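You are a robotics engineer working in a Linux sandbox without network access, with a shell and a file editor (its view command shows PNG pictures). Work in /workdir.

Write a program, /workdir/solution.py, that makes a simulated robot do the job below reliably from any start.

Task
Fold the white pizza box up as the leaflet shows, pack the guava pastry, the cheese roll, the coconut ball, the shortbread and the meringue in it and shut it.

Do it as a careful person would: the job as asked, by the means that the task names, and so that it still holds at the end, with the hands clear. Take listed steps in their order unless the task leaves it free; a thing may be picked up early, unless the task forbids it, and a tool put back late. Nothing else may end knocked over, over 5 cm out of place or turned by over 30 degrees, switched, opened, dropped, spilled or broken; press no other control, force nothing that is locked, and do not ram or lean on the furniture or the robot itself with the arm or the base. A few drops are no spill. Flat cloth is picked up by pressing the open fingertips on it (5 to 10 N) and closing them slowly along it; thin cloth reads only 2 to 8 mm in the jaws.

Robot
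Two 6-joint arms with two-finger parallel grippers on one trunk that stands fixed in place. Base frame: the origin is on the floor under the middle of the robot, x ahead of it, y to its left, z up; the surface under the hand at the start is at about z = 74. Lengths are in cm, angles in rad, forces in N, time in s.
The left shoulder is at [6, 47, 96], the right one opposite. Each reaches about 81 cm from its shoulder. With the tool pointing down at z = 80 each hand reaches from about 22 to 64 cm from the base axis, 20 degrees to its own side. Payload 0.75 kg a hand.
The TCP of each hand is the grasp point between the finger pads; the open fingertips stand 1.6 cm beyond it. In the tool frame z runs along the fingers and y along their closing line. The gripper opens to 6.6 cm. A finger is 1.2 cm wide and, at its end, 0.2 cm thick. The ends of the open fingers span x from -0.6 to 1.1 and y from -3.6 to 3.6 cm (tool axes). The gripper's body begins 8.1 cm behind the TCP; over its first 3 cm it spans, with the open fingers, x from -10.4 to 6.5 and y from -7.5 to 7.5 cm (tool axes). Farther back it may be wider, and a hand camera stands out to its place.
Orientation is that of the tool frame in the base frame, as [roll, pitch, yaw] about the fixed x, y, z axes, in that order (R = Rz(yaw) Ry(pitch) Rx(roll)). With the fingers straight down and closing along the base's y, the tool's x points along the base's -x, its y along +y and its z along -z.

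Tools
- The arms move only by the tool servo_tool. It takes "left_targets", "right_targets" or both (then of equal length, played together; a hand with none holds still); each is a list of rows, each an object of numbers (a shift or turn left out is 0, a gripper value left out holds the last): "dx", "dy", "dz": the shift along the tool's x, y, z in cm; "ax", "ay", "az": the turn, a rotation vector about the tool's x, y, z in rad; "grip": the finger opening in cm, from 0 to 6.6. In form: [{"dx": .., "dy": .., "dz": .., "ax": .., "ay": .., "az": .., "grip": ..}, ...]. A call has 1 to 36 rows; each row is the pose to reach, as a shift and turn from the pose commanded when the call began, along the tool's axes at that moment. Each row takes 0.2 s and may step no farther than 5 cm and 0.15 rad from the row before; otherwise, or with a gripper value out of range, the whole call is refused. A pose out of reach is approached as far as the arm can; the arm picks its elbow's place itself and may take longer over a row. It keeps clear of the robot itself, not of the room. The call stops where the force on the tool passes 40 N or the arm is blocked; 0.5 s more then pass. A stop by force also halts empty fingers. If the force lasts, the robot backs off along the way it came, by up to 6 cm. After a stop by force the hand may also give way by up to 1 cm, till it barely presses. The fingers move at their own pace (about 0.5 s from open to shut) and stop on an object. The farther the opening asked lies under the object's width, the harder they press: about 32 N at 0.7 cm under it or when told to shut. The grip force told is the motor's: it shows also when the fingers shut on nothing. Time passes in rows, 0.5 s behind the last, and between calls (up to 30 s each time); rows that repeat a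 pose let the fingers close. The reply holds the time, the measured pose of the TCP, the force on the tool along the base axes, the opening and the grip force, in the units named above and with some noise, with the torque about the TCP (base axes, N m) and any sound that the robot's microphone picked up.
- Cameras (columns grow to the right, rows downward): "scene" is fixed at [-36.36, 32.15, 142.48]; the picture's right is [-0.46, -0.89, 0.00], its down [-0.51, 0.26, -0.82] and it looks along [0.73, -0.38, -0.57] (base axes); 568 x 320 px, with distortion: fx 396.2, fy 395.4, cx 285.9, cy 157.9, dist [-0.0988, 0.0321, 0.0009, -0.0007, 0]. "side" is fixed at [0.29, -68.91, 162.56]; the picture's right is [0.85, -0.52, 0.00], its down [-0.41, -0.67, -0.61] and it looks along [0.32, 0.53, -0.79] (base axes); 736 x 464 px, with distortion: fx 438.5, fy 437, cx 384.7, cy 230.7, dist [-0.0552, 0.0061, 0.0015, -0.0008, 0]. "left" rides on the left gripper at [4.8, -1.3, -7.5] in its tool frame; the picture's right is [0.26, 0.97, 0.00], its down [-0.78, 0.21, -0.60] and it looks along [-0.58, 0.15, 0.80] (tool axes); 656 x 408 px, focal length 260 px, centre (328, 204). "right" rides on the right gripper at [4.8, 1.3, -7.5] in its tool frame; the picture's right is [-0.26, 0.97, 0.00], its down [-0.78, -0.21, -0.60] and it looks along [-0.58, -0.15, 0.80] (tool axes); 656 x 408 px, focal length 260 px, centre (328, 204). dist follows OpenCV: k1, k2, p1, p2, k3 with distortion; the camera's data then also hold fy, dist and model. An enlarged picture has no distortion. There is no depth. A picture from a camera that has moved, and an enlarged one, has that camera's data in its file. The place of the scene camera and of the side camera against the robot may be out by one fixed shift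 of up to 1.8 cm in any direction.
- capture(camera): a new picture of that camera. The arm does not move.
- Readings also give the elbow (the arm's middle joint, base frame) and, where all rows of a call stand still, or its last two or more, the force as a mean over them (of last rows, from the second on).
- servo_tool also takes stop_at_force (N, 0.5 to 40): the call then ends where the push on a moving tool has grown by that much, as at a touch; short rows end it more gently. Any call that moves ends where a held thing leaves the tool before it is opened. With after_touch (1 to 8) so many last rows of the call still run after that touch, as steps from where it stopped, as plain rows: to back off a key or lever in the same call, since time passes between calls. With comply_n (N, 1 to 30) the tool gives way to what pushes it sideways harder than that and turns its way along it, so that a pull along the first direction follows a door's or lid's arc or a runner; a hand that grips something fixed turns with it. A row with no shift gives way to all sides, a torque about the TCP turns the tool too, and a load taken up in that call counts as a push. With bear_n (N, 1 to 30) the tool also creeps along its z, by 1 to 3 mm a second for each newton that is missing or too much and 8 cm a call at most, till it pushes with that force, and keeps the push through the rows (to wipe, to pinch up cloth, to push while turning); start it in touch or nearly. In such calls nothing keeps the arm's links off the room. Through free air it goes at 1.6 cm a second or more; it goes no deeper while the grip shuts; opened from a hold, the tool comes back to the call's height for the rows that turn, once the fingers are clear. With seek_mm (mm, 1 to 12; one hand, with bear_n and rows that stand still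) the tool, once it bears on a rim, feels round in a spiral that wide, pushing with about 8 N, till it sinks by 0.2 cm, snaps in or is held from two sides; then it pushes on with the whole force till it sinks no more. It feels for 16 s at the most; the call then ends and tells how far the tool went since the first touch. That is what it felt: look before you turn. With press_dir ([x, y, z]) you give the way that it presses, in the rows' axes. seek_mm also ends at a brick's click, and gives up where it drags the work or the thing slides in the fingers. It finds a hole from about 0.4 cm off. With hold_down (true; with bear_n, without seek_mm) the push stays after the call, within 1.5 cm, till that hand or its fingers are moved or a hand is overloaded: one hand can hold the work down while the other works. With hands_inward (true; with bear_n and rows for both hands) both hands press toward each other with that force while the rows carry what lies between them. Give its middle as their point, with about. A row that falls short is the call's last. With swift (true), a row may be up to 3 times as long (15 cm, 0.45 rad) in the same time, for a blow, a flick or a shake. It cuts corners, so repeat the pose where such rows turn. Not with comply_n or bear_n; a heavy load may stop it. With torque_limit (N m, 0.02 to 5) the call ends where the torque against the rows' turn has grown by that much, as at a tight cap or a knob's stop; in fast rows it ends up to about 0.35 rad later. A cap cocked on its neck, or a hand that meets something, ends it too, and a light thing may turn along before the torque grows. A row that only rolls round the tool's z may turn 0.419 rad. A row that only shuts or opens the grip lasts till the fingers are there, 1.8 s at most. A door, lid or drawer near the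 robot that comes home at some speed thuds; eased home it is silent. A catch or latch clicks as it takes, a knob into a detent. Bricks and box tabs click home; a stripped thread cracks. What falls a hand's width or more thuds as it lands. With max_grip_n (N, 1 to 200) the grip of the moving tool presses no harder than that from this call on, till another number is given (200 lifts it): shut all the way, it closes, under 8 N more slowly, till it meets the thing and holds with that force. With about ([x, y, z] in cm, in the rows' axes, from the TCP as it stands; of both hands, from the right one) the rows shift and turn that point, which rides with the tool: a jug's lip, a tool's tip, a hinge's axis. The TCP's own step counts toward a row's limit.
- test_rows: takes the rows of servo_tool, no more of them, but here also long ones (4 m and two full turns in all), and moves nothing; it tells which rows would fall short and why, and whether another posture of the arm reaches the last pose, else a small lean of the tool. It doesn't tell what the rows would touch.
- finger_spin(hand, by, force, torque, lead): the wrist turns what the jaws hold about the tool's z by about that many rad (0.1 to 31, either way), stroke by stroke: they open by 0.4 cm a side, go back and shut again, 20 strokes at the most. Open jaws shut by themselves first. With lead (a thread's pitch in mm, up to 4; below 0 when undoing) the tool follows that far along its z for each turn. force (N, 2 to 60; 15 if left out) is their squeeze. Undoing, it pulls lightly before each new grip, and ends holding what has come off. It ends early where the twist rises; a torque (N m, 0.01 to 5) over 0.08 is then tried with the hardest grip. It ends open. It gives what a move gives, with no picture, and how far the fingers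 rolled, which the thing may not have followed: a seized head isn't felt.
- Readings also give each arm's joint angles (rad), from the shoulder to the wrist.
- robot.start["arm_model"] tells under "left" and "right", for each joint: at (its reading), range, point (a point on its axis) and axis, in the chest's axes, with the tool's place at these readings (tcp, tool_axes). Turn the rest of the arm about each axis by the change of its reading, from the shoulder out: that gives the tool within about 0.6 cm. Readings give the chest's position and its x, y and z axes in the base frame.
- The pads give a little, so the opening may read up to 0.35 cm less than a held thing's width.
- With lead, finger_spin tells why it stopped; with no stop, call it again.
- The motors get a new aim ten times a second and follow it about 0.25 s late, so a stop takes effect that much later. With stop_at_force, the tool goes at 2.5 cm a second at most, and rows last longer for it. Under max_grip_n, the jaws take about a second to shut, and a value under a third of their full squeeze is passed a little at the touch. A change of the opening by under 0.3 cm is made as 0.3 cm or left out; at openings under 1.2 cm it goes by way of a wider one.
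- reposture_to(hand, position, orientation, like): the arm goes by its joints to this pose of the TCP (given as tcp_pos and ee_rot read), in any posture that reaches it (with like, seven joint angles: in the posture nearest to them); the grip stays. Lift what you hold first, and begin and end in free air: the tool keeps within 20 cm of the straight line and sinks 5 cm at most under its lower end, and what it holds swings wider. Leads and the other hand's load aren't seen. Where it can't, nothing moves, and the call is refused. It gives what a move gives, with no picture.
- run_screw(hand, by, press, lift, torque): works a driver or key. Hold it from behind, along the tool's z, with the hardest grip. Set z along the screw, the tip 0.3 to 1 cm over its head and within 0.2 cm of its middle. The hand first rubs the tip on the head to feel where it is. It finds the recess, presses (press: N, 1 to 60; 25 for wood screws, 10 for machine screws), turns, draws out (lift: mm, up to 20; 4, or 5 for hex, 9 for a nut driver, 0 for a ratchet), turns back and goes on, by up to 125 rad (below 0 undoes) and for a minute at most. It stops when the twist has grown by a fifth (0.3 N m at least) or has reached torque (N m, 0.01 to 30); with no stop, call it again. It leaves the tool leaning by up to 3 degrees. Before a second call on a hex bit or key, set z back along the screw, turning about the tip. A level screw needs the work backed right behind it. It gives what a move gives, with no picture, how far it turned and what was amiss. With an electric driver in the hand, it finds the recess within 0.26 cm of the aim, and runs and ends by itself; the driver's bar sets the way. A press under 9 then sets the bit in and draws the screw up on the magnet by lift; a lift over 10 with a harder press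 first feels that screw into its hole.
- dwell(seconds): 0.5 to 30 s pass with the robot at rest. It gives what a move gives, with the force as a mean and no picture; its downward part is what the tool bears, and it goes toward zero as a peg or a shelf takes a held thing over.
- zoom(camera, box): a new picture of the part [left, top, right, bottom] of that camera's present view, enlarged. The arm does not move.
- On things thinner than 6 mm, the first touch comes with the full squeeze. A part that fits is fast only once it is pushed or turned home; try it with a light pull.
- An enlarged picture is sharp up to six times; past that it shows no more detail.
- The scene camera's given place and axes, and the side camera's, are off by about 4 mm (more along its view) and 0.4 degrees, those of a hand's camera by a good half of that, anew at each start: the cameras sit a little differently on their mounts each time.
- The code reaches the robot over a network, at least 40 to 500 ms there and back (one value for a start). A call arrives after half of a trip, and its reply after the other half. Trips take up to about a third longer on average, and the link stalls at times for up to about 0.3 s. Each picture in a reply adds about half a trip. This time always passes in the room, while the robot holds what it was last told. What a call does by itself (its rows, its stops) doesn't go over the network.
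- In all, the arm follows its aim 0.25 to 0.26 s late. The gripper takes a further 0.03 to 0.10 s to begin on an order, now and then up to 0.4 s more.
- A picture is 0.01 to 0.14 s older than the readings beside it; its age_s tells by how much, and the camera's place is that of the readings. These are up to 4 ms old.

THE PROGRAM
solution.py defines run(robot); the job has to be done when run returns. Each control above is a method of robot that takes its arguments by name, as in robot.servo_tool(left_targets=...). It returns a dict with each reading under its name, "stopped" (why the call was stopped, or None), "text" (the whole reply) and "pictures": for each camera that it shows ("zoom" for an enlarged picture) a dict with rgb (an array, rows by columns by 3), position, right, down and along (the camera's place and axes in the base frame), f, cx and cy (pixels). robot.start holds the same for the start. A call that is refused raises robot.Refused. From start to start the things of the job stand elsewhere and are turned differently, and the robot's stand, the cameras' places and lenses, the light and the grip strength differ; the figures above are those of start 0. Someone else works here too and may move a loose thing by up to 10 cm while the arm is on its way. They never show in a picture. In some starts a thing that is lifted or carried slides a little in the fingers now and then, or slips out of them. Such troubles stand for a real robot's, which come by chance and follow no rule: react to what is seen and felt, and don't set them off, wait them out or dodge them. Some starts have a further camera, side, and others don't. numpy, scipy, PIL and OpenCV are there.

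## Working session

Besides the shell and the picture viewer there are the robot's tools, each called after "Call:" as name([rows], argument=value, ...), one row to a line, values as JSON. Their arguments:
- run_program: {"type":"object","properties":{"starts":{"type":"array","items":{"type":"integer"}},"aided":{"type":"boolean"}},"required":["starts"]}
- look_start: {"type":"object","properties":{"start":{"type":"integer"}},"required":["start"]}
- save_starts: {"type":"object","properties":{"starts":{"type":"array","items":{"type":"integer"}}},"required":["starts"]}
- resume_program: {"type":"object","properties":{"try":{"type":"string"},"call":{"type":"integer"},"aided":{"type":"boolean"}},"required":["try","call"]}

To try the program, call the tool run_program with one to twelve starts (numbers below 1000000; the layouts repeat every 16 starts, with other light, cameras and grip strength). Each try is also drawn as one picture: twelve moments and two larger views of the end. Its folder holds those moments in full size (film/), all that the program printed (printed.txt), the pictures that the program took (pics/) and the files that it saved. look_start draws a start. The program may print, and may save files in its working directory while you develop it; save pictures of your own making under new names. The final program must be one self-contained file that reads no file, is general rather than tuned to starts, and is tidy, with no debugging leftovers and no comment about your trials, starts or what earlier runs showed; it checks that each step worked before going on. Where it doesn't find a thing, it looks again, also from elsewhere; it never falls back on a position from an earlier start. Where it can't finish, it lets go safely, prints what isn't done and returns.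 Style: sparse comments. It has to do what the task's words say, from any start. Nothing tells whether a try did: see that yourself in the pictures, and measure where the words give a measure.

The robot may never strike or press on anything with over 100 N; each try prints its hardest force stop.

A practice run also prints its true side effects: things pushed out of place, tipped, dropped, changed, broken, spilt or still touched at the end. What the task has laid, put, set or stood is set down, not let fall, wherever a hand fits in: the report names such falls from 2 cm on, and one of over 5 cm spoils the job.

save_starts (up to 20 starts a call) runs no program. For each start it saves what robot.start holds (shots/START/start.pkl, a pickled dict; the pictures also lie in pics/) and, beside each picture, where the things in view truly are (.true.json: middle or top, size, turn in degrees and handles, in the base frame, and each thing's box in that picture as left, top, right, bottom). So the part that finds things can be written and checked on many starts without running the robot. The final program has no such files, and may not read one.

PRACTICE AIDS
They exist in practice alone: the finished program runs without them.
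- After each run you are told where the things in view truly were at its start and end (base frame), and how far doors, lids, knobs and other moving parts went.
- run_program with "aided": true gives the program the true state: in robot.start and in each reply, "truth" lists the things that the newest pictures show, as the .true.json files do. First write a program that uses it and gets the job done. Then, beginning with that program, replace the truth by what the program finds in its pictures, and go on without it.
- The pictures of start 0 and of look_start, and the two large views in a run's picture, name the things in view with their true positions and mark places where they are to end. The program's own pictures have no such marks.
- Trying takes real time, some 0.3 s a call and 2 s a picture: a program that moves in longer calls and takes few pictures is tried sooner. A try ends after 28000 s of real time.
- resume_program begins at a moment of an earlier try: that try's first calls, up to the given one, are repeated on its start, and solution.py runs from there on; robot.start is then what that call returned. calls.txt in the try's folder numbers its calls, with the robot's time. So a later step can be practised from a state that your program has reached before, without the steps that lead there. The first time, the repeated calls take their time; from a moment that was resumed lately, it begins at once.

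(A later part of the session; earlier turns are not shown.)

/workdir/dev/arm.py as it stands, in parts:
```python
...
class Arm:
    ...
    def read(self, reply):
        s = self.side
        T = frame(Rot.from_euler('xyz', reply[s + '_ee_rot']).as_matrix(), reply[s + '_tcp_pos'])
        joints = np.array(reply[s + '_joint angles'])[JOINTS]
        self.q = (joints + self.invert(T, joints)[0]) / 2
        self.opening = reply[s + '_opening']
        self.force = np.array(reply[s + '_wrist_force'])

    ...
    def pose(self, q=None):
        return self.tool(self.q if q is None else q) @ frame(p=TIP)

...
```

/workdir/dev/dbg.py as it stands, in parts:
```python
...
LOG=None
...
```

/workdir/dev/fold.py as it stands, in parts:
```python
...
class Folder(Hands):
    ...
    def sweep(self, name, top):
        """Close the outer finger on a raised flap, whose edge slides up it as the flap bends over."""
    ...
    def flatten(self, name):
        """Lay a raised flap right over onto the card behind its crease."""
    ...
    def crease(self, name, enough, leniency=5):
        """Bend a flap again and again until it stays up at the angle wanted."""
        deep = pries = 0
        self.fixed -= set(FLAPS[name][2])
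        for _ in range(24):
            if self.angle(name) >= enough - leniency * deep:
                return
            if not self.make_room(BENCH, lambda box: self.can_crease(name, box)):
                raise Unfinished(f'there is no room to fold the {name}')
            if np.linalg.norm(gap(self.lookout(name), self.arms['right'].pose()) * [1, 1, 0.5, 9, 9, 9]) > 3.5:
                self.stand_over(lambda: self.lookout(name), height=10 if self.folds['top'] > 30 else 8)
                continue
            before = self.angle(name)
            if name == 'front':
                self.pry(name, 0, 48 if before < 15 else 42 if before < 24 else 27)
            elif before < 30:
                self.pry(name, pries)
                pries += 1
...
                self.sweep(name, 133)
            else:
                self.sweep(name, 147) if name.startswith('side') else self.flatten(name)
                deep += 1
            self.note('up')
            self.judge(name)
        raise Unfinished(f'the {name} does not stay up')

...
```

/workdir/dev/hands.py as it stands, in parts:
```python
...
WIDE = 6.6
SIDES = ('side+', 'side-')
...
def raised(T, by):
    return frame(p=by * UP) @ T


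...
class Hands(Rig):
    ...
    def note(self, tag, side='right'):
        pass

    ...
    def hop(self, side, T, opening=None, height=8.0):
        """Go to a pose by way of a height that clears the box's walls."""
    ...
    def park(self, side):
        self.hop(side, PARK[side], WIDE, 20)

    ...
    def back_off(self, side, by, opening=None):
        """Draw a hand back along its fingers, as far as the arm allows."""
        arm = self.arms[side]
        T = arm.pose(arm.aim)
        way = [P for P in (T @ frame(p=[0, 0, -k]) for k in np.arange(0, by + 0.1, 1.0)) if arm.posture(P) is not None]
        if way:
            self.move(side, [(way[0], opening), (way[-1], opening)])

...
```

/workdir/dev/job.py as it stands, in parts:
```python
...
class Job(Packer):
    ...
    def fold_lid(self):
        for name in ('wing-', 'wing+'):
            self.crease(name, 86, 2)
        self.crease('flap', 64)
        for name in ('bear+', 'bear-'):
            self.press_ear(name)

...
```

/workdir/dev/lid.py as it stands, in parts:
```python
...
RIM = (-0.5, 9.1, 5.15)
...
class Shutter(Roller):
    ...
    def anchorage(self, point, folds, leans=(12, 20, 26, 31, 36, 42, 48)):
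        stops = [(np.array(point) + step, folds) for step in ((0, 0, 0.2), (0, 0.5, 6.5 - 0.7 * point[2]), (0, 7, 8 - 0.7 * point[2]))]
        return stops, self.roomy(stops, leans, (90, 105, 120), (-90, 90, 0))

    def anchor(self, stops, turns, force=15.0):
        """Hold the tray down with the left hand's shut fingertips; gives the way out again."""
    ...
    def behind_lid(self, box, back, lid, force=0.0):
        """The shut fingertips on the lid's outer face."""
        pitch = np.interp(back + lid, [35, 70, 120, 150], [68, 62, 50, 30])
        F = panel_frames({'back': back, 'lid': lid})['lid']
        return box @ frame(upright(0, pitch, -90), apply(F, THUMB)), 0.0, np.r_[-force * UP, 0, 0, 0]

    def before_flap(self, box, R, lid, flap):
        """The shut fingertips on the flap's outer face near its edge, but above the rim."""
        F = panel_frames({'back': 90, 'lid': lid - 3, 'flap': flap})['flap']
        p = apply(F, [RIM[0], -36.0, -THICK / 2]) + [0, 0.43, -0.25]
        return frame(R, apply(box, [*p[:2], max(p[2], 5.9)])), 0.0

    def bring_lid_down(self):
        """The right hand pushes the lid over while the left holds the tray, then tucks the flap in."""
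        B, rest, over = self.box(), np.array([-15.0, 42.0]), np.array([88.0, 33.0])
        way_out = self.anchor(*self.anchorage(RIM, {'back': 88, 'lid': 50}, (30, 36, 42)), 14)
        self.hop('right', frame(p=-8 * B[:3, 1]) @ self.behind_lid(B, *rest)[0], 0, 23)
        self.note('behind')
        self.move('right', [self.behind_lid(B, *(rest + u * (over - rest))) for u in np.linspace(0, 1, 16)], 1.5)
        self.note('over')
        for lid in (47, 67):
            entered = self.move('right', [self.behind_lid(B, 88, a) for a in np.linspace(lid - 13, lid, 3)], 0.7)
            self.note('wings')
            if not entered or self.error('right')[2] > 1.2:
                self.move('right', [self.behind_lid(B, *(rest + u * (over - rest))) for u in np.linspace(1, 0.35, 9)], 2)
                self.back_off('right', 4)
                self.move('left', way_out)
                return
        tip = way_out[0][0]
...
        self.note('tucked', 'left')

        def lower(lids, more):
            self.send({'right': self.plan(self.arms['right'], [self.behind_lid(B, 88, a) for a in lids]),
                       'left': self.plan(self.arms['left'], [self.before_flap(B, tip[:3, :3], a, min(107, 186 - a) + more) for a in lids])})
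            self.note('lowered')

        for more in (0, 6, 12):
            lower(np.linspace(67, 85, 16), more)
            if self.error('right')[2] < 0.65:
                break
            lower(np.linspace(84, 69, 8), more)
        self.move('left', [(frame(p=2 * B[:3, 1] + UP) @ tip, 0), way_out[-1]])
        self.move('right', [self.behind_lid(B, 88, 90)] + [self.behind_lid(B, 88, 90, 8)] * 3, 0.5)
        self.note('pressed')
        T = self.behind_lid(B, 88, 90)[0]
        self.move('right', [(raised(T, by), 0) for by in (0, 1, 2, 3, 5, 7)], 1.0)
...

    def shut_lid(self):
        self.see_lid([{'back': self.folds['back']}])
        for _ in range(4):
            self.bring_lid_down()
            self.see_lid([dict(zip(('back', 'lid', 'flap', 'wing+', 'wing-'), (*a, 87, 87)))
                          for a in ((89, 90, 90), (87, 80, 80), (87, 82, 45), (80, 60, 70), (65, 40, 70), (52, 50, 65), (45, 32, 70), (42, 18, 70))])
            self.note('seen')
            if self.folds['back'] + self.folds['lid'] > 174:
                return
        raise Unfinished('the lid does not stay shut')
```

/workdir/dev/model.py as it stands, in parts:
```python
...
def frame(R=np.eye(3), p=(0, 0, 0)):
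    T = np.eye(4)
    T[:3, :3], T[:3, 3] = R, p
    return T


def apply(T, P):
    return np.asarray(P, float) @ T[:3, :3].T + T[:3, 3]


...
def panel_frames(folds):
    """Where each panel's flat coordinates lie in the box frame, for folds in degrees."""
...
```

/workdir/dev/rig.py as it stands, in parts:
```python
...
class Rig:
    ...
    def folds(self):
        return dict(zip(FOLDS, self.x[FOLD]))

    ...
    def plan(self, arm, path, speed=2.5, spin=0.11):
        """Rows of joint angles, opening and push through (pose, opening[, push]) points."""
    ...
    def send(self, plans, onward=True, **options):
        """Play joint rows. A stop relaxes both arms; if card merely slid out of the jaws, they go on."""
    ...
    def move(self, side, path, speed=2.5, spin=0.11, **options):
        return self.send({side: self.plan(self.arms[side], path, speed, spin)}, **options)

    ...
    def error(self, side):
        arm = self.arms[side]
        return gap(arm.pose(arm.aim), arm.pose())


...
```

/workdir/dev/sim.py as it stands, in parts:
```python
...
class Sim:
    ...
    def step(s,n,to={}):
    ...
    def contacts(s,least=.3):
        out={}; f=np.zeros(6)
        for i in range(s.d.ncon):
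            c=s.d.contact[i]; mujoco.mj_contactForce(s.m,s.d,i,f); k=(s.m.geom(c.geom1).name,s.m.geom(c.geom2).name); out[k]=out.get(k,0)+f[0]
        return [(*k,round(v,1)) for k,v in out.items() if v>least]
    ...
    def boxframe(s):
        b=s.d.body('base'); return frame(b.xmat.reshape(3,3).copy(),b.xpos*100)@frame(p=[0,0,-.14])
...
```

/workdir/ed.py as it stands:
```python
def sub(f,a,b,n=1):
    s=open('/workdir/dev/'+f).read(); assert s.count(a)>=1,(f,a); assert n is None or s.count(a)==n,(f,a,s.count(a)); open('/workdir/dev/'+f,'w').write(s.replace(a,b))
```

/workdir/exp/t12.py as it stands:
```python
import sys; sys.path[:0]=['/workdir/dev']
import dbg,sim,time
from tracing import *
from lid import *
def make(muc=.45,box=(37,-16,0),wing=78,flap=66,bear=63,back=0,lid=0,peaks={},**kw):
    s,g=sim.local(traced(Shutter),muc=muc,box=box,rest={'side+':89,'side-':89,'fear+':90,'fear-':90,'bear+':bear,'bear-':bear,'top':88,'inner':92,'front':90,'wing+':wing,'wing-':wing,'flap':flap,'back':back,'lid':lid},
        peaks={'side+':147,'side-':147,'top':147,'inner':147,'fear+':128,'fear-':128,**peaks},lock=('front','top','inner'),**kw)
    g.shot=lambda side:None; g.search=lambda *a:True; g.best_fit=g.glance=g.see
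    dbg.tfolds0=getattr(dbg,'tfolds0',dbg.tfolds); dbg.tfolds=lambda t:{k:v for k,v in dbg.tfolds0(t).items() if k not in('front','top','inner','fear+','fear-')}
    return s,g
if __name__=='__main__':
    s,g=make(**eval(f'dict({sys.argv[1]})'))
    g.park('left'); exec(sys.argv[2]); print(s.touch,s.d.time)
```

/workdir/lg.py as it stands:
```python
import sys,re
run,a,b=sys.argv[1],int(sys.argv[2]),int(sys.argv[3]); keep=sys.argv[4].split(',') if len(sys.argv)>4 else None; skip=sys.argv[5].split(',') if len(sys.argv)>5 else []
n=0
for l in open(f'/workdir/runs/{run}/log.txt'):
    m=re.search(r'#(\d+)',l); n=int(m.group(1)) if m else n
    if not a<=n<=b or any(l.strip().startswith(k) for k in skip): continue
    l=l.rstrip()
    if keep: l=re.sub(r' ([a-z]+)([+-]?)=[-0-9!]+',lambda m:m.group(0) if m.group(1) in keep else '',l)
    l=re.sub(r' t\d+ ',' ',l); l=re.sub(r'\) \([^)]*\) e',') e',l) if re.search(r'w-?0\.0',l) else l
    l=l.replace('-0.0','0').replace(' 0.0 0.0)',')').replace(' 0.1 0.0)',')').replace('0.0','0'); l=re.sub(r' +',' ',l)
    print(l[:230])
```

```bash
cd /workdir; python3 lg.py 051_start41 609 640 back,lid,flap,wing | cut -c1-190 | head -20; grep -E "^(tucked|lowered|pressed|shut|seen)" runs/050_start3/log.txt | cut -c1-230; cat runs/050_start3/*.txt | grep -iE "lid|flap|wing" | tail -12 | cut -c1-200; ls runs/050_start3 | grep -v -E "ck_|look_"
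```

```text
lowered #609 r (1.1 3.5 7.1) e(1.1 -0.5 0.1) F(-1 -5 5) w00/16 box(32.3 -9.6 7.0) flap=104 lid=81
pressed #611 r (0.6 3.3 5.0) e(0.6 -0.8 -0.7) F(5 3 5) w00/17 box(32.2 -9.7 7.0) lid=90 flap=91
shut #613 r (-0.1 -1.2 25.2) (-0.1 -6.9 22.0) e(-0.1 -0.2 -0.2) F(-0 -1 -3) w6.60/0 box(32.7 -9.7 6.0) flap=85 lid=51 wing-=-4 wing+=12
 NO r #616 n128 s0.26 u2 at(32.7 -9.5 5.6) off(0 0.2 -0.4) back=90 lid=83!51 flap=80!85 wing+=87!12 wing-=91!-4
 NO r #616 n177 s0.65 u6 at(33.5 -9.9 6.1) off(0.8 -0.2 0.1) back=94 lid=85!51 flap=80!85 wing+=87!12 wing-=91!-4
 NO r #616 n124 s0.12 u1 at(53.4 -29.4 5.6) off(20.7 -19.7 -0.4) back=90 lid=91!51 flap=90!85 wing+=87!12 wing-=87!-4
 NO r #618 n52 s0.15 u0 at(58.6 -43.6 5.7) off(25.9 -33.9 -0.3) back=86!51 lid=82!51 flap=45!85 wing+=87!12 wing-=87!-4
 NO r #620 n107 s0.52 u4 at(43.9 -8.8 6.1) off(11.2 0.9 0.1) back=77!51 lid=92!51 flap=90!85 wing+=87!12 wing-=86!-4
 NO r #622 n49 s0.30 u1 at(60.1 -66.6 47.0) off(27.4 -56.9 41.0) back=85!51 lid=81!51 flap=45!85 wing+=87!12 wing-=87!-4
 NO r #624 n125 s0.48 u7 at(35.1 -4.2 -0.5) off(2.4 5.5 -6.5) back=65!51 lid=41!51 flap=86 wing+=87!12 wing-=87!-4
 NO r #626 n205 s09 u5 at(46.3 -33.4 6.7) off(13.6 -23.7 0.7) back=65!51 lid=38!51 flap=83 wing+=89!12 wing-=87!-4
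TROUBLE shutting the lid: Unfinished('the box is not to be seen') #626 r (-6.1 -1.5 28.7) (-6.6 -8.1 28.7) e(0 0 -0.3) F(-3 -5 -3) w6.60/0 box(32.7 -9.7 6.0) flap=85 wing-=-4 lid=51 wing+=12
 NO r #630 n216 s0.22 u4 at(63.5 -37.1 45.8) off(30.8 -27.4 39.8) back=17!51 lid=17!51 wing+=40!12 wing-=39!-4
 NO r #632 n134 s0.11 u1 at(49.1 -19.6 46.2) off(16.4 -9.9 40.2) back=16!51 lid=17!51 wing+=40!12 wing-=39!-4
 NO r #634 n237 s08 u0 at(59.1 -46.8 49.9) off(26.4 -37.1 43.9) back=16!51 lid=17!51 wing+=40!12 wing-=39!-4
 NO r #636 n109 s0.10 u4 at(38.3 13.3 -33.8) off(5.6 23.0 -39.8) back=16!51 lid=17!51 wing+=41!12 wing-=39!-4
 NO r #638 n238 s0.15 u2 at(60.9 -20 33.7) off(28.2 -10.3 27.7) back=16!51 lid=17!51 wing+=39!12 wing-=39!-4
TROUBLE shutting the lid: Unfinished('the box is not to be seen') #638 r (-6.2 -1.7 28.7) (-6.6 -8.2 28.8) e(0 -0.1 -0.3) F(-3 -6 -3) w6.60/0 box(32.7 -9.7 6.0) flap=85 wing-=-4 lid=51 wing+
tucked    #483 t1221 l (-0.3 8.6 9.2) (-0.3 8.6 9.2) e(0.2 0.6 -0.4) F(-5 9 0) w0.00/10 box(32.3 -13.0 0.0 0.0 0.0) flap=94 lid=62 top=83 inner=96 front=89 wing+=87 wing-=87 side+=89 back=90
lowered   #484 t1226 r (0.5 3.9 7.4) (0.5 3.9 7.4) e(0.5 -0.1 0.5) F(-4 -5 3) w0.00/23 box(32.4 -13.0 0.0 0.0 0.0) flap=104 top=83 lid=80 inner=96 front=89 wing+=88 side+=89 wing-=87 side-=89
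pressed   #486 t1230 r (0.1 3.6 5.2) (0.1 3.6 5.2) e(0.1 -0.5 -0.5) F(2 1 2) w0.00/23 box(32.3 -13.1 0.0 0.0 0.0) lid=90 top=83 flap=91 inner=96 front=89 wing+=88 side+=89 wing-=88 side-=89
shut      #488 t1234 r (0.1 -1.2 25.4) (0.1 -7.0 22.1) e(0.1 -0.2 0.0) F(1 1 -4) w6.59/0 box(32.3 -13.1 0.0 0.0 0.0) top=83 front=89 flap=91 inner=96 lid=90 wing-=88 side-=89 wing+=88
seen      #491 t1240 r (-5.4 3.3 27.3) (-5.5 -3.3 27.2) e(0.4 -0.2 0.3) F(-3 -5 -2) w6.59/0 box(32.3 -13.1 0.0 0.0 0.0) lid=90 top=83 wing-=88 side-=89 flap=91 bear-=90 inner=96 back=90 front=89
   ok r #477 n327 s0.96 u1 at(32.6 -13.6 -0.8) off(0.3 -0.7 -0.8) back=25 flap=83
behind    #480 t1206 r (0.1 -35.4 4.9) (0.1 -35.4 4.9) e(0.1 0.3 -0.1) F(-3 2 3) w0.00/23 box(32.3 -12.9 0.0 0.0 0.0) top=83 inner=96 front=91 flap=83 side-=89 side+=90 wing+=83 wing-=83
over      #481 t1214 r (0.3 -3.2 17.3) (0.3 -3.2 17.3) e(0.3 -0.4 0.2) F(-5 -4 1) w0.00/23 box(32.3 -13.0 0.0 0.0 0.0) top=83 inner=96 front=91 lid=28 flap=83 wing+=83 wing-=83 side-=89 side+=90
wings     #482 t1218 r (0.3 2.6 11.5) (0.3 2.6 11.5) e(0.3 -0.1 0.4) F(-4 -4 2) w0.00/23 box(32.3 -13.0 0.0 0.0 0.0) top=83 inner=96 front=91 lid=62 flap=83 wing+=87 wing-=87 side+=89 side-=89
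tucked    #483 t1221 l (-0.3 8.6 9.2) (-0.3 8.6 9.2) e(0.2 0.6 -0.4) F(-5 9 0) w0.00/10 box(32.3 -13.0 0.0 0.0 0.0) flap=94 lid=62 top=83 inner=96 front=89 wing+=87 wing-=87 side+=89 back=90
lowered   #484 t1226 r (0.5 3.9 7.4) (0.5 3.9 7.4) e(0.5 -0.1 0.5) F(-4 -5 3) w0.00/23 box(32.4 -13.0 0.0 0.0 0.0) flap=104 top=83 lid=80 inner=96 front=89 wing+=88 side+=89 wing-=87 side-=89
pressed   #486 t1230 r (0.1 3.6 5.2) (0.1 3.6 5.2) e(0.1 -0.5 -0.5) F(2 1 2) w0.00/23 box(32.3 -13.1 0.0 0.0 0.0) lid=90 top=83 flap=91 inner=96 front=89 wing+=88 side+=89 wing-=88 side-=89
shut      #488 t1234 r (0.1 -1.2 25.4) (0.1 -7.0 22.1) e(0.1 -0.2 0.0) F(1 1 -4) w6.59/0 box(32.3 -13.1 0.0 0.0 0.0) top=83 front=89 flap=91 inner=96 lid=90 wing-=88 side-=89 wing+=88
   NO r #491 n260 s0.67 u2 at(32.5 -13.8 -0.7) off(0.2 -0.7 -0.7) back=88 lid=92 flap=44!91 wing+=87 bear-=80!90 wing-=88
   NO r #491 n234 s0.68 u1 at(32.5 -13.9 -0.7) off(0.2 -0.8 -0.7) back=89 lid=90 flap=45!91 wing+=87 bear-=80!90 wing-=87
   ok r #491 n202 s0.90 u0 at(32.4 -13.8 -0.7) off(0.1 -0.7 -0.7) back=88 lid=91 flap=90 wing+=87 bear-=80!90 wing-=87
seen      #491 t1240 r (-5.4 3.3 27.3) (-5.5 -3.3 27.2) e(0.4 -0.2 0.3) F(-3 -5 -2) w6.59/0 box(32.3 -13.1 0.0 0.0 0.0) lid=90 top=83 wing-=88 side-=89 flap=91 bear-=90 inner=96 back=90 front=89
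calls.txt
film
film.png
log.txt
pics
printed.txt
solution.py
```

```bash
cd /workdir; python3 - <<'E'
from ed import sub
sub('lid.py',"""        stops = [(np.array(point) + step, folds) for step in ((0, 0, 0.2), (0, 0.5, 6.5 - 0.7 * point[2]), (0, 7, 8 - 0.7 * point[2]))]
""","""        stops = [(np.array(point) + step, folds) for step in ((0, 0, 0.2), (0, 0.5, 6.5 - 0.7 * point[2]), (0, 7, 8 - 0.7 * point[2]))]
""")
sub('lid.py',"{'back': 88, 'lid': 50}, (30, 36, 42)), 14)","{'back': 88, 'lid': 50}, (43, 48)), 14)")
sub('lid.py',"""        self.move('left', [(tip, 0), (frame(p=B[:3, 1] + UP) @ tip, 0)] + [self.before_flap(B, tip[:3, :3], 67, a) for a in (55, 70, 87, 104)], 0.8)
""","""        tuck = [self.before_flap(B, tip[:3, :3], 66, a) for a in (55, 70, 87, 104)]
        self.move('left', [(tip, 0), (frame(p=3 * B[:3, 1] + UP) @ tip, 0), (frame(p=2 * B[:3, 1] + 0.5 * UP) @ tuck[0][0], 0)] + tuck, 0.8)
""")
E
cd /tmp; for f in 66 76; do python3 /workdir/exp/t12.py "box=(32,-10,0),wing=92,flap=$f,bear=88,mu=.9,load=.1,back=23,peaks={'back':82}" "g.bring_lid_down(); s.step(2000); print(s.folds(),s.contacts())" 2>&1 | sed -E 's/ (front|top|inner|side.|fear.)=[0-9]+//g; s/np.float64//g; s/([0-9]\.[0-9])[0-9]{5,}/\1/g' | cut -c1-820 | head -16; done
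```

```text
anchor (-90, 43, 90) #3 t8 l (-0.5 9.1 5.4) (-0.5 9.1 5.4) e(0.0 -0.0 0.1) F(4 -3 20) w-0.00/0 box(32.0 -10.0 -0.0 0.0 0.0) back=23 lid=-3 flap=66 bear+=88 bear-=88 wing+=92 wing-=92
behind    #4 t12 r (0.1 -34.9 4.9) (0.1 -34.9 4.9) e(0.1 -0.0 -0.0) F(-6 4 9) w-0.00/0 box(32.0 -10.0 -0.0 0.0 0.0) back=23 lid=-3 flap=66 bear+=88 bear-=88 wing+=92 wing-=92
over      #6 t21 r (0.1 -3.1 16.9) (0.1 -3.1 17.0) e(0.1 -0.2 -0.1) F(-8 -9 2) w-0.01/0 box(32.0 -10.0 -0.0 0.1 0.0) back=91 lid=29 flap=65 bear+=90 bear-=90 wing+=92 wing-=92
wings     #7 t23 r (0.1 -0.3 14.9) (0.1 -0.3 15.0) e(0.1 -0.2 -0.1) F(-7 -10 2) w-0.01/0 box(32.0 -10.0 -0.0 0.0 0.0) back=91 lid=43 flap=65 bear+=90 bear-=90 wing+=92 wing-=92
wings     #8 t25 r (0.1 2.6 11.1) (0.1 2.6 11.1) e(0.1 -0.1 -0.0) F(-6 -10 3) w0.01/0 box(32.0 -10.0 -0.0 0.0 0.0) back=91 lid=63 flap=65 bear+=90 bear-=90 wing+=92 wing-=92
tucked    #9 t31 l (-0.3 8.1 9.9) (-0.3 8.1 9.9) e(0.2 0.1 0.0) F(-7 13 3) w0.01/0 box(32.1 -10.2 -0.2 0.0 0.0) back=84 lid=71 flap=87 bear+=89 bear-=89 wing+=92 wing-=92
lowered   #10 t34 r (0.3 4.5 8.5) (0.3 4.5 8.5) e(0.3 0.5 1.6) F(-12 -18 22) w-0.01/0 box(32.4 -10.3 0.1 0.0 0.0) back=91 lid=76 flap=90 bear+=90 bear-=90 wing+=91 wing-=91
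lowered   #11 t37 r (-0.1 2.8 10.7) (-0.1 2.8 10.7) e(-0.1 -0.1 0.0) F(6 8 -4) w0.00/0 box(32.3 -10.8 0.5 0.0 0.0) back=85 lid=73 flap=79 bear+=89 bear-=89 wing+=91 wing-=91
lowered   #12 t40 r (0.3 4.4 8.6) (0.3 4.5 8.6) e(0.3 0.5 1.6) F(-12 -18 23) w-0.01/0 box(32.6 -10.8 0.9 0.0 0.0) back=91 lid=76 flap=84 bear+=90 bear-=90 wing+=91 wing-=91
lowered   #13 t42 r (-0.1 2.8 10.7) (-0.1 2.8 10.7) e(-0.1 -0.1 0.0) F(6 8 -4) w0.00/0 box(32.5 -11.3 1.4 0.0 0.0) back=85 lid=74 flap=77 bear+=89 bear-=89 wing+=91 wing-=91
lowered   #14 t46 r (0.3 4.4 8.6) (0.3 4.4 8.6) e(0.3 0.4 1.7) F(-12 -19 24) w-0.00/0 box(32.8 -11.2 1.7 0.0 0.0) back=91 lid=77 flap=83 bear+=90 bear-=90 wing+=91 wing-=91
lowered   #15 t48 r (-0.0 2.8 10.8) (-0.0 2.8 10.8) e(-0.0 -0.1 0.1) F(6 8 -4) w-0.00/0 box(32.7 -11.7 2.4 0.0 0.0) back=85 lid=74 flap=75 bear+=89 bear-=89 wing+=91 wing-=91
pressed   #17 t54 r (-0.1 4.2 5.8) (-0.1 4.2 5.9) e(-0.1 0.1 0.1) F(2 2 15) w-0.06/0 box(32.7 -11.6 2.3 0.0 0.0) back=90 lid=87 flap=32 bear+=90 bear-=90 wing+=91 wing-=91
shut      #19 t58 r (-0.0 -1.1 25.5) (-0.0 -6.8 22.2) e(-0.0 -0.0 0.1) F(-1 0 -7) w6.60/0 box(32.7 -11.5 2.2 0.0 0.0) back=54 lid=54 flap=56 bear+=88 bear-=88 wing+=91 wing-=91
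{'front': (89.9), 'top': (87.7), 'inner': (91.4), 'back': (53.5), 'lid': (53.9), 'flap': (56.2), 'side+': (88.7), 'fear+': (89.5), 'bear+': (87.7), 'wing+': (91.0), 'side-': (88.7), 'fear-': (89.5), 'bear-': (87.7), 'wing-': (91.0)} [('table', 'base', (1.0)), ('base', 'inner1', (0.4)), ('base', 'inner2', (0.4)), ('top', 'fear+', (0.8)), ('top', 'fear-', (0.8))]
{} 59.8
anchor (-90, 43, 90) #3 t8 l (-0.5 9.1 5.4) (-0.5 9.1 5.4) e(0.0 -0.0 0.1) F(4 -3 20) w-0.00/0 box(32.0 -10.0 -0.0 0.0 0.0) back=23 lid=-3 flap=76 bear+=88 bear-=88 wing+=92 wing-=92
behind    #4 t12 r (0.1 -34.9 4.9) (0.1 -34.9 4.9) e(0.1 -0.0 -0.0) F(-6 4 9) w-0.00/0 box(32.0 -10.0 -0.0 0.0 0.0) back=23 lid=-3 flap=76 bear+=88 bear-=88 wing+=92 wing-=92
over      #6 t21 r (0.1 -3.1 16.9) (0.1 -3.1 17.0) e(0.1 -0.2 -0.1) F(-8 -9 2) w-0.01/0 box(32.0 -10.0 -0.0 0.1 0.0) back=91 lid=29 flap=76 bear+=90 bear-=90 wing+=92 wing-=92
wings     #7 t23 r (0.1 -0.3 14.9) (0.1 -0.3 15.0) e(0.1 -0.2 -0.1) F(-7 -10 2) w-0.01/0 box(32.0 -10.0 -0.0 0.0 0.0) back=91 lid=43 flap=76 bear+=90 bear-=90 wing+=92 wing-=92
wings     #8 t25 r (0.1 2.6 11.1) (0.1 2.6 11.1) e(0.1 -0.1 -0.0) F(-6 -10 3) w0.01/0 box(32.0 -10.0 -0.0 0.0 0.0) back=91 lid=63 flap=76 bear+=90 bear-=90 wing+=92 wing-=92
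tucked    #9 t31 l (-0.4 8.0 9.9) (-0.4 8.0 9.9) e(0.1 0.0 0.0) F(-7 12 3) w0.00/0 box(32.0 -10.0 -0.0 0.0 0.0) back=84 lid=71 flap=92 bear+=89 bear-=89 wing+=92 wing-=92
lowered   #10 t34 r (0.2 4.5 8.4) (0.2 4.5 8.4) e(0.2 0.5 1.4) F(-11 -16 20) w-0.01/0 box(32.3 -9.9 -0.0 0.0 0.0) back=91 lid=76 flap=97 bear+=90 bear-=90 wing+=91 wing-=91
lowered   #11 t37 r (-0.1 2.8 10.7) (-0.1 2.8 10.7) e(-0.1 -0.1 0.0) F(6 8 -4) w0.00/0 box(32.3 -10.3 0.1 0.0 0.0) back=84 lid=73 flap=91 bear+=89 bear-=89 wing+=91 wing-=91
lowered   #12 t40 r (0.2 4.5 8.4) (0.2 4.5 8.4) e(0.2 0.5 1.5) F(-11 -17 21) w-0.01/0 box(32.5 -10.3 0.5 0.0 0.0) back=91 lid=76 flap=96 bear+=90 bear-=90 wing+=91 wing-=91
lowered   #13 t42 r (-0.1 2.8 10.7) (-0.1 2.8 10.7) e(-0.1 -0.1 0.0) F(6 8 -4) w0.00/0 box(32.5 -10.6 0.9 0.0 0.0) back=84 lid=73 flap=89 bear+=89 bear-=89 wing+=91 wing-=91
lowered   #14 t46 r (-0.0 4.1 7.0) (-0.0 4.1 7.0) e(-0.0 0.1 0.1) F(-6 -9 6) w-0.00/0 box(32.5 -10.8 0.9 0.0 0.0) back=86 lid=86 flap=91 bear+=89 bear-=89 wing+=91 wing-=91
pressed   #16 t50 r (-0.4 3.6 4.8) (-0.4 3.6 4.8) e(-0.4 -0.5 -0.9) F(3 3 6) w-0.02/0 box(32.4 -10.8 1.0 0.0 0.0) back=87 lid=94 flap=86 bear+=89 bear-=89 wing+=91 wing-=91
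shut      #18 t54 r (-0.0 -1.1 25.5) (-0.0 -6.8 22.2) e(-0.0 -0.0 0.1) F(-1 0 -7) w6.60/0 box(32.4 -10.8 1.0 0.0 0.0) back=87 lid=94 flap=86 bear+=89 bear-=89 wing+=91 wing-=91
{'front': (89.9), 'top': (87.8), 'inner': (91.5), 'back': (87.2), 'lid': (94.2), 'flap': (85.8), 'side+': (89.0), 'fear+': (89.5), 'bear+': (89.3), 'wing+': (91.0), 'side-': (89.0), 'fear-': (89.5), 'bear-': (89.3), 'wing-': (91.0)} [('table', 'base', (0.9)), ('inner1', 'flap', (0.3)), ('inner2', 'flap', (0.6)), ('lid', 'bear+', (0.5)), ('lid', 'bear-', (0.5)), ('wing+', 'bear+', (0.5)), ('wing-', 'bear-', (0.5))]
{} 56.0
```

```bash
cd /tmp; cat > /tmp/t.py <<'E'
import sys; sys.path[:0]=['/workdir/dev','/workdir/exp']
from t12 import *
s,g=make(box=(32,-10,0),wing=92,flap=int(sys.argv[1]),bear=88,mu=.9,load=.1,back=23,peaks={'back':82})
g.park('left')
def hook(s):
    f=s.folds(); t=s.d.time
    if 26<t<35 and t>hook.last+.29:
        B=s.boxframe(); A=g.arms['left']; p=apply(inv(B),A.pose(s.d.qpos[s.J['left'][0]])[:3,3]); e=apply(panel_frames(f)['flap'],[0,-36.9,-.14])
        hook.last=t; print(round(t,1),*[f'{k}={f[k]:.0f}' for k in('back','lid','flap')],p.round(1),e[1:].round(2),B[:2,3].round(1),[f'{c[0]}/{c[1]} {c[2]}' for c in s.contacts() if 'table' not in c[:2] and 'base' not in c[:2] and 'fear' not in c[1] and 'bear-' not in c[1]])
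hook.last=0
s.hook=hook
g.bring_lid_down()
E
python3 /tmp/t.py 76 | cut -c1-200 | grep -v "^[a-z]" | head -34
```

```text
26.0 back=91 lid=63 flap=76 [-0.6  9.7  5.6] [9.64 9.98] [ 32. -10.] ['back/bear+ 0.5', 'lid/rightf-1 1.0']
26.3 back=91 lid=63 flap=76 [-0.6 10.9  5.9] [9.64 9.98] [ 32. -10.] ['back/bear+ 0.5', 'lid/rightf-1 1.0']
26.6 back=91 lid=63 flap=76 [-0.6 11.9  6.4] [9.64 9.98] [ 32. -10.] ['back/bear+ 0.5', 'lid/rightf-1 1.0']
26.9 back=91 lid=63 flap=76 [-0.5 12.   7.4] [9.64 9.98] [ 32. -10.] ['back/bear+ 0.7', 'lid/rightf-1 1.0']
27.2 back=91 lid=63 flap=76 [-0.5 12.1  8.4] [9.64 9.98] [ 32. -10.] ['back/bear+ 0.6', 'lid/rightf-1 1.0']
27.5 back=91 lid=63 flap=76 [-0.5 12.   9.6] [9.64 9.98] [ 32. -10.] ['back/bear+ 0.6', 'lid/rightf-1 1.0']
27.8 back=91 lid=63 flap=76 [-0.5 12.  10.7] [9.64 9.98] [ 32. -10.] ['back/bear+ 0.6', 'lid/rightf-1 1.0']
28.1 back=91 lid=63 flap=76 [-0.4 12.  11.7] [9.64 9.98] [ 32. -10.] ['back/bear+ 0.6', 'lid/rightf-1 1.0']
28.4 back=91 lid=63 flap=76 [-0.3 11.4 12.1] [9.64 9.97] [ 32. -10.] ['back/bear+ 0.8', 'lid/rightf-1 1.0']
28.7 back=91 lid=63 flap=76 [-0.4 10.4 11.9] [9.64 9.97] [ 32. -10.] ['back/bear+ 0.6', 'lid/rightf-1 1.0']
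29.0 back=91 lid=63 flap=76 [-0.4  9.8 11.5] [9.64 9.97] [ 32. -10.] ['back/bear+ 0.8', 'lid/rightf-1 1.0']
29.3 back=91 lid=63 flap=76 [-0.4  9.3 10.9] [9.64 9.97] [ 32. -10.] ['back/bear+ 0.8', 'lid/rightf-1 1.0']
29.6 back=90 lid=64 flap=82 [-0.4  8.8 10.5] [9.26 9.65] [ 32. -10.] ['lid/rightf-1 0.9', 'flap/leftf1 0.4', 'flap/leftf-1 1.2']
29.9 back=87 lid=68 flap=91 [-0.4  8.3 10.1] [8.5  9.15] [ 32. -10.] ['lid/rightf-1 4.9', 'flap/leftf1 1.5', 'flap/leftf-1 2.2']
30.2 back=84 lid=71 flap=92 [-0.4  8.  10. ] [8.23 8.98] [ 32. -10.] ['lid/rightf-1 1.2', 'flap/leftf1 0.4', 'flap/leftf-1 1.7']
30.5 back=84 lid=71 flap=92 [-0.4  8.   9.9] [8.21 8.97] [ 32. -10.] ['lid/rightf-1 0.8', 'flap/leftf1 0.3', 'flap/leftf-1 1.5']
30.8 back=84 lid=71 flap=92 [-0.4  8.   9.8] [8.23 8.81] [ 32.  -10.2] ['flap/leftf-1 2.1', 'wing+/bear+ 1.3']
31.1 back=84 lid=73 flap=92 [-0.4  8.2  9.3] [8.34 8.26] [ 32.1 -10.2] ['flap/leftf-1 1.1', 'wing+/bear+ 0.6']
31.4 back=85 lid=74 flap=92 [-0.4  8.4  8.7] [8.47 7.66] [ 32.1 -10.2] ['flap/leftf-1 1.3', 'wing+/bear+ 0.7']
31.7 back=85 lid=76 flap=92 [-0.4  8.5  8.1] [8.57 7.07] [ 32.1 -10.2] ['flap/leftf-1 1.5', 'wing+/bear+ 0.9']
32.0 back=85 lid=77 flap=92 [-0.4  8.6  7.5] [8.65 6.49] [ 32.1 -10.2] ['flap/leftf-1 1.4', 'wing+/bear+ 0.8']
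32.3 back=85 lid=79 flap=92 [-0.4  8.8  7. ] [8.71 5.92] [ 32.1 -10.2] ['flap/leftf-1 1.5', 'wing+/bear+ 0.9']
32.6 back=86 lid=80 flap=92 [-0.4  8.8  6.4] [8.76 5.34] [ 32.1 -10.3] ['flap/leftf-1 1.5', 'wing+/bear+ 0.8']
32.9 back=86 lid=81 flap=92 [-0.4  8.9  6. ] [8.83 4.97] [ 32.1 -10.3] ['inner/flap 3.5', 'lid/rightf-1 4.9']
33.2 back=89 lid=78 flap=95 [-0.4  9.   6. ] [8.84 4.97] [ 32.1 -10.3] ['inner/flap 7.3', 'lid/rightf-1 9.6']
33.5 back=91 lid=76 flap=97 [-0.4  9.1  5.9] [8.84 4.96] [ 32.1 -10.1] ['inner/flap 1.7', 'lid/rightf-1 3.7']
33.8 back=91 lid=76 flap=97 [-0.4  9.1  5.9] [8.83 4.96] [ 32.3 -10. ] ['inner/flap 2.2', 'lid/rightf-1 7.6', 'flap/leftf-1 3.0']
34.1 back=91 lid=76 flap=97 [-0.4  9.1  5.9] [8.83 4.96] [32.3 -9.9] ['inner/flap 12.6', 'back/bear+ 2.1', 'lid/rightf-1 16.6', 'flap/leftf-1 1.4']
34.4 back=91 lid=76 flap=97 [-0.4  9.1  5.9] [8.83 4.96] [32.3 -9.9] ['inner/flap 11.5', 'back/bear+ 2.0', 'lid/rightf-1 14.7', 'flap/leftf-1 1.4']
34.7 back=89 lid=78 flap=95 [-0.5  9.   5.9] [8.83 4.97] [32.3 -9.9] ['inner/flap 1.3', 'lid/rightf-1 2.5']
```

```bash
cd /workdir; for s in 35 36 41 46; do echo "== $s"; awk '/DONE rolling/{f=1} /DONE creasing/{f=0} f' runs/051_start$s/log.txt | grep -E "^(sweep|flatten|up)" | grep -E "\(-?[0-9.]+ -(2[89]|3[0-9])" | grep -oE "^[a-z]+( [0-9.]+ [0-9]+ )?|flap=[0-9]+" | tr '\n' ' '; echo; done; grep -h "^sweep 4.2 147" runs/051_start*/log.txt | grep -oE "side.=1[0-9]+" | tr '\n' ' '
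```

```text
== 35
up up up up up up up up up up up up sweep 3.3 133  up flatten up up up up sweep 3.1 133  up sweep 3.1 133  up flap=27 up flap=53 sweep 3.6 133  flap=138 up flap=71 flatten flap=165 up flap=54 sweep 3.6 133  flap=136 up flap=74 flatten flap=164 up flap=82 
== 36
up up up flap=33 sweep 3.0 133  flap=137 up flap=72 flatten flap=162 up flap=35 sweep 3.6 133  flap=29 up flap=28 sweep 3.6 133  flap=27 up flap=26 sweep 3.0 133  flap=137 up flap=62 flatten flap=158 up flap=76 
== 41
up up sweep 3.2 133  up flatten up up flap=22 up flap=56 sweep 3.6 133  flap=137 up flap=74 flatten flap=166 up flap=87 
== 46
up up sweep 3.1 133  up flatten up up sweep 3.4 133  up flatten up up up flatten up up flap=31 sweep 2.8 133  flap=133 up flap=70 flatten flap=164 up flap=83 
side+=140 side-=139 side+=139 side-=141 side+=144 side-=140 side+=140 side-=144 side+=142 side-=140 side+=140 side-=141 side+=141 side-=140 side+=138 side-=142 side+=141 side-=140 side+=139 side+=117 side+=143 side+=143 side-=144 side+=140 side-=138 
```

```bash
cd /workdir; python3 - <<'E'
from ed import sub
sub('fold.py',"elif before < (58 if name in ('top', *SIDES) else 64):","elif before < (64 if name.startswith('wing') else 58):")
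sub('fold.py',"self.sweep(name, 147) if name.startswith('side') else self.flatten(name)","self.sweep(name, 147) if name in ('flap', *SIDES) else self.flatten(name)")
sub('job.py',"self.crease('flap', 64)","self.crease('flap', 75)")
s=open('dev/lid.py').read()
a=s.index("    def before_flap"); b=s.index("    def shut_lid")
s=s[:a]+'''    def before_flap(self, box, R, lid, flap):
        """The shut fingertips on the flap's outer face near its edge, but above the rim."""
        F = panel_frames({'back': 90, 'lid': lid - 2, 'flap': flap})['flap']
        p = apply(F, [RIM[0], -35.8, -THICK / 2]) + [0, 0.43, -0.25]
        return frame(R, apply(box, [*p[:2], max(p[2], 5.9)])), 0.0

    def tip_lid_over(self, B):
        """Push the lid over from behind until its wings are between the sides; if they catch, let it back."""
        rest, over = np.array([-15.0, 42.0]), np.array([88.0, 33.0])
        arc = [self.behind_lid(B, *p) for p in np.linspace(rest, over, 16)]
        self.hop('right', frame(p=-8 * B[:3, 1]) @ arc[0][0], 0, 23)
        self.note('behind')
        self.move('right', arc, 1.5)
        self.note('over')
        for lid in (47, 67):
            entered = self.move('right', [self.behind_lid(B, 88, a) for a in np.linspace(lid - 13, lid, 3)], 0.7)
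            self.note('wings')
            if not entered or self.error('right')[2] > 1.2:
                self.move('right', arc[:4:-1], 2)
                self.back_off('right', 4)
                return False
        return True

    def tuck_flap(self, B, tip):
        """The left hand steers the flap in as the lid sinks, and pushes it off the rim if it lands there."""
        R, out = tip[:3, :3], B[:3, 1]

        def lower(lids, flaps, most=79):
            self.send({'right': self.plan(self.arms['right'], [self.behind_lid(B, 88, a) for a in lids]),
                       'left': self.plan(self.arms['left'], [self.before_flap(B, R, min(a, most), f) for a, f in zip(lids, flaps)])})
            self.note('lowered')

        tuck = [self.before_flap(B, R, 65, a) for a in (60, 75, 88, 100)]
        self.move('left', [(tip, 0), (frame(p=3 * out + UP) @ tip, 0), (frame(p=2 * out + 0.5 * UP) @ tuck[0][0], 0)] + tuck, 0.8)
        self.note('tucked', 'left')
        lower(np.linspace(67, 80, 12), np.linspace(100, 106, 12))
        for push in (112, 122, 132):
            lower([82, 83, 83, 83, 83, 83, 84, 85, 86, 86], [106, 106, (106 + push) / 2, push, push, push, 100, 88, 82, 82])
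            if self.error('right')[2] < 0.75:
                break
        self.move('left', [(frame(p=2 * out + UP) @ tip, 0)])

    def bring_lid_down(self):
        B = self.box()
        way_out = self.anchor(*self.anchorage(RIM, {'back': 88, 'lid': 50}, (43, 48)), 14)
        if not self.tip_lid_over(B):
            return self.move('left', way_out)
        self.tuck_flap(B, way_out[0][0])
        self.move('left', way_out[-1:])
        self.move('right', [self.behind_lid(B, 88, 90)] + [self.behind_lid(B, 88, 90, 8)] * 3, 0.5)
        self.note('pressed')
        T = self.behind_lid(B, 88, 90)[0]
        self.move('right', [(raised(T, by), 0) for by in (0, 1, 2, 3, 5, 7)], 1.0)
        self.move('right', [(frame(p=-8 * B[:3, 1] + 18 * UP) @ T, WIDE)])
        self.note('shut')

'''+s[b:]
open('dev/lid.py','w').write(s)
E
cd /tmp; cat > /tmp/t.py <<'E'
import sys; sys.path[:0]=['/workdir/dev','/workdir/exp']
from t12 import *
import io,re
for kw in eval(sys.argv[1]):
    err=np.array(kw.pop('err',(0,0,0.)))
    s,g=make(**{**dict(box=(32,-10,0),wing=92,flap=78,bear=88,mu=.9,load=.1,back=23,peaks={'back':82}),**kw})
    dbg.LOG=io.StringIO(); g.arms['left'].cal=g.arms['left'].cal+np.r_[np.zeros(12),err]
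    g.park('left'); g.bring_lid_down(); s.step(3000); f=s.folds()
    print(kw,err,[re.findall(r'(?:back|lid|flap)=(\d+)',l) for l in dbg.LOG.getvalue().split('\n') if l.startswith(('tucked','lowered'))],'END',*[f'{k}={f[k]:.0f}' for k in('back','lid','flap')],s.boxframe()[:2,3].round(1),s.touch,flush=True)
E
(python3 t.py "[dict(flap=66),dict(flap=72),dict(flap=78),dict(flap=84),dict(flap=78,load=.02)]" > a.out &  python3 t.py "[dict(err=(0,.5,0)),dict(err=(0,-.5,0)),dict(err=(0,0,.4)),dict(err=(0,0,-.4)),dict(muc=.3)]" > b.out; wait); cat a.out b.out | tr -d "'"
```

```text
{flap: 66} [0. 0. 0.] [[84, 71, 81], [86, 81, 81], [91, 76, 86], [89, 84, 64]] END back=52 lid=54 flap=55 [ 33.1 -10.7] {}
{flap: 72} [0. 0. 0.] [[84, 71, 85], [86, 81, 85], [91, 76, 91], [86, 86, 92]] END back=87 lid=94 flap=86 [ 32.6 -10.3] {}
{flap: 78} [0. 0. 0.] [[86, 69, 90], [86, 81, 90], [91, 76, 97], [86, 86, 91]] END back=87 lid=92 flap=88 [ 32.4 -10.2] {}
{flap: 84} [0. 0. 0.] [[88, 67, 93], [86, 82, 92], [87, 86, 92]] END back=30 lid=37 flap=83 [ 32.  -10.1] {}
{flap: 78, load: 0.02} [0. 0. 0.] [[86, 69, 89], [86, 81, 90], [91, 76, 96], [86, 86, 91]] END back=87 lid=91 flap=88 [ 32.1 -10.7] {}
{} [0.  0.5 0. ] [[84, 71, 91], [86, 81, 90], [91, 76, 97], [86, 86, 91]] END back=87 lid=90 flap=89 [ 32.4 -10.6] {}
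{} [ 0.  -0.5  0. ] [[90, 64, 87], [86, 80, 88], [91, 76, 95], [86, 85, 92]] END back=87 lid=91 flap=89 [32.3 -9.8] {}
{} [0.  0.  0.4] [[84, 71, 90], [86, 81, 91], [87, 86, 92]] END back=87 lid=92 flap=88 [ 32.1 -10.4] {}
{} [ 0.   0.  -0.4] [[87, 68, 87], [86, 81, 87], [91, 76, 93], [86, 86, 91]] END back=87 lid=91 flap=89 [ 32.5 -10.2] {}
{muc: 0.3} [0. 0. 0.] [[86, 69, 89], [86, 81, 90], [87, 87, 91]] END back=47 lid=53 flap=76 [ 32.1 -10.3] {}
```

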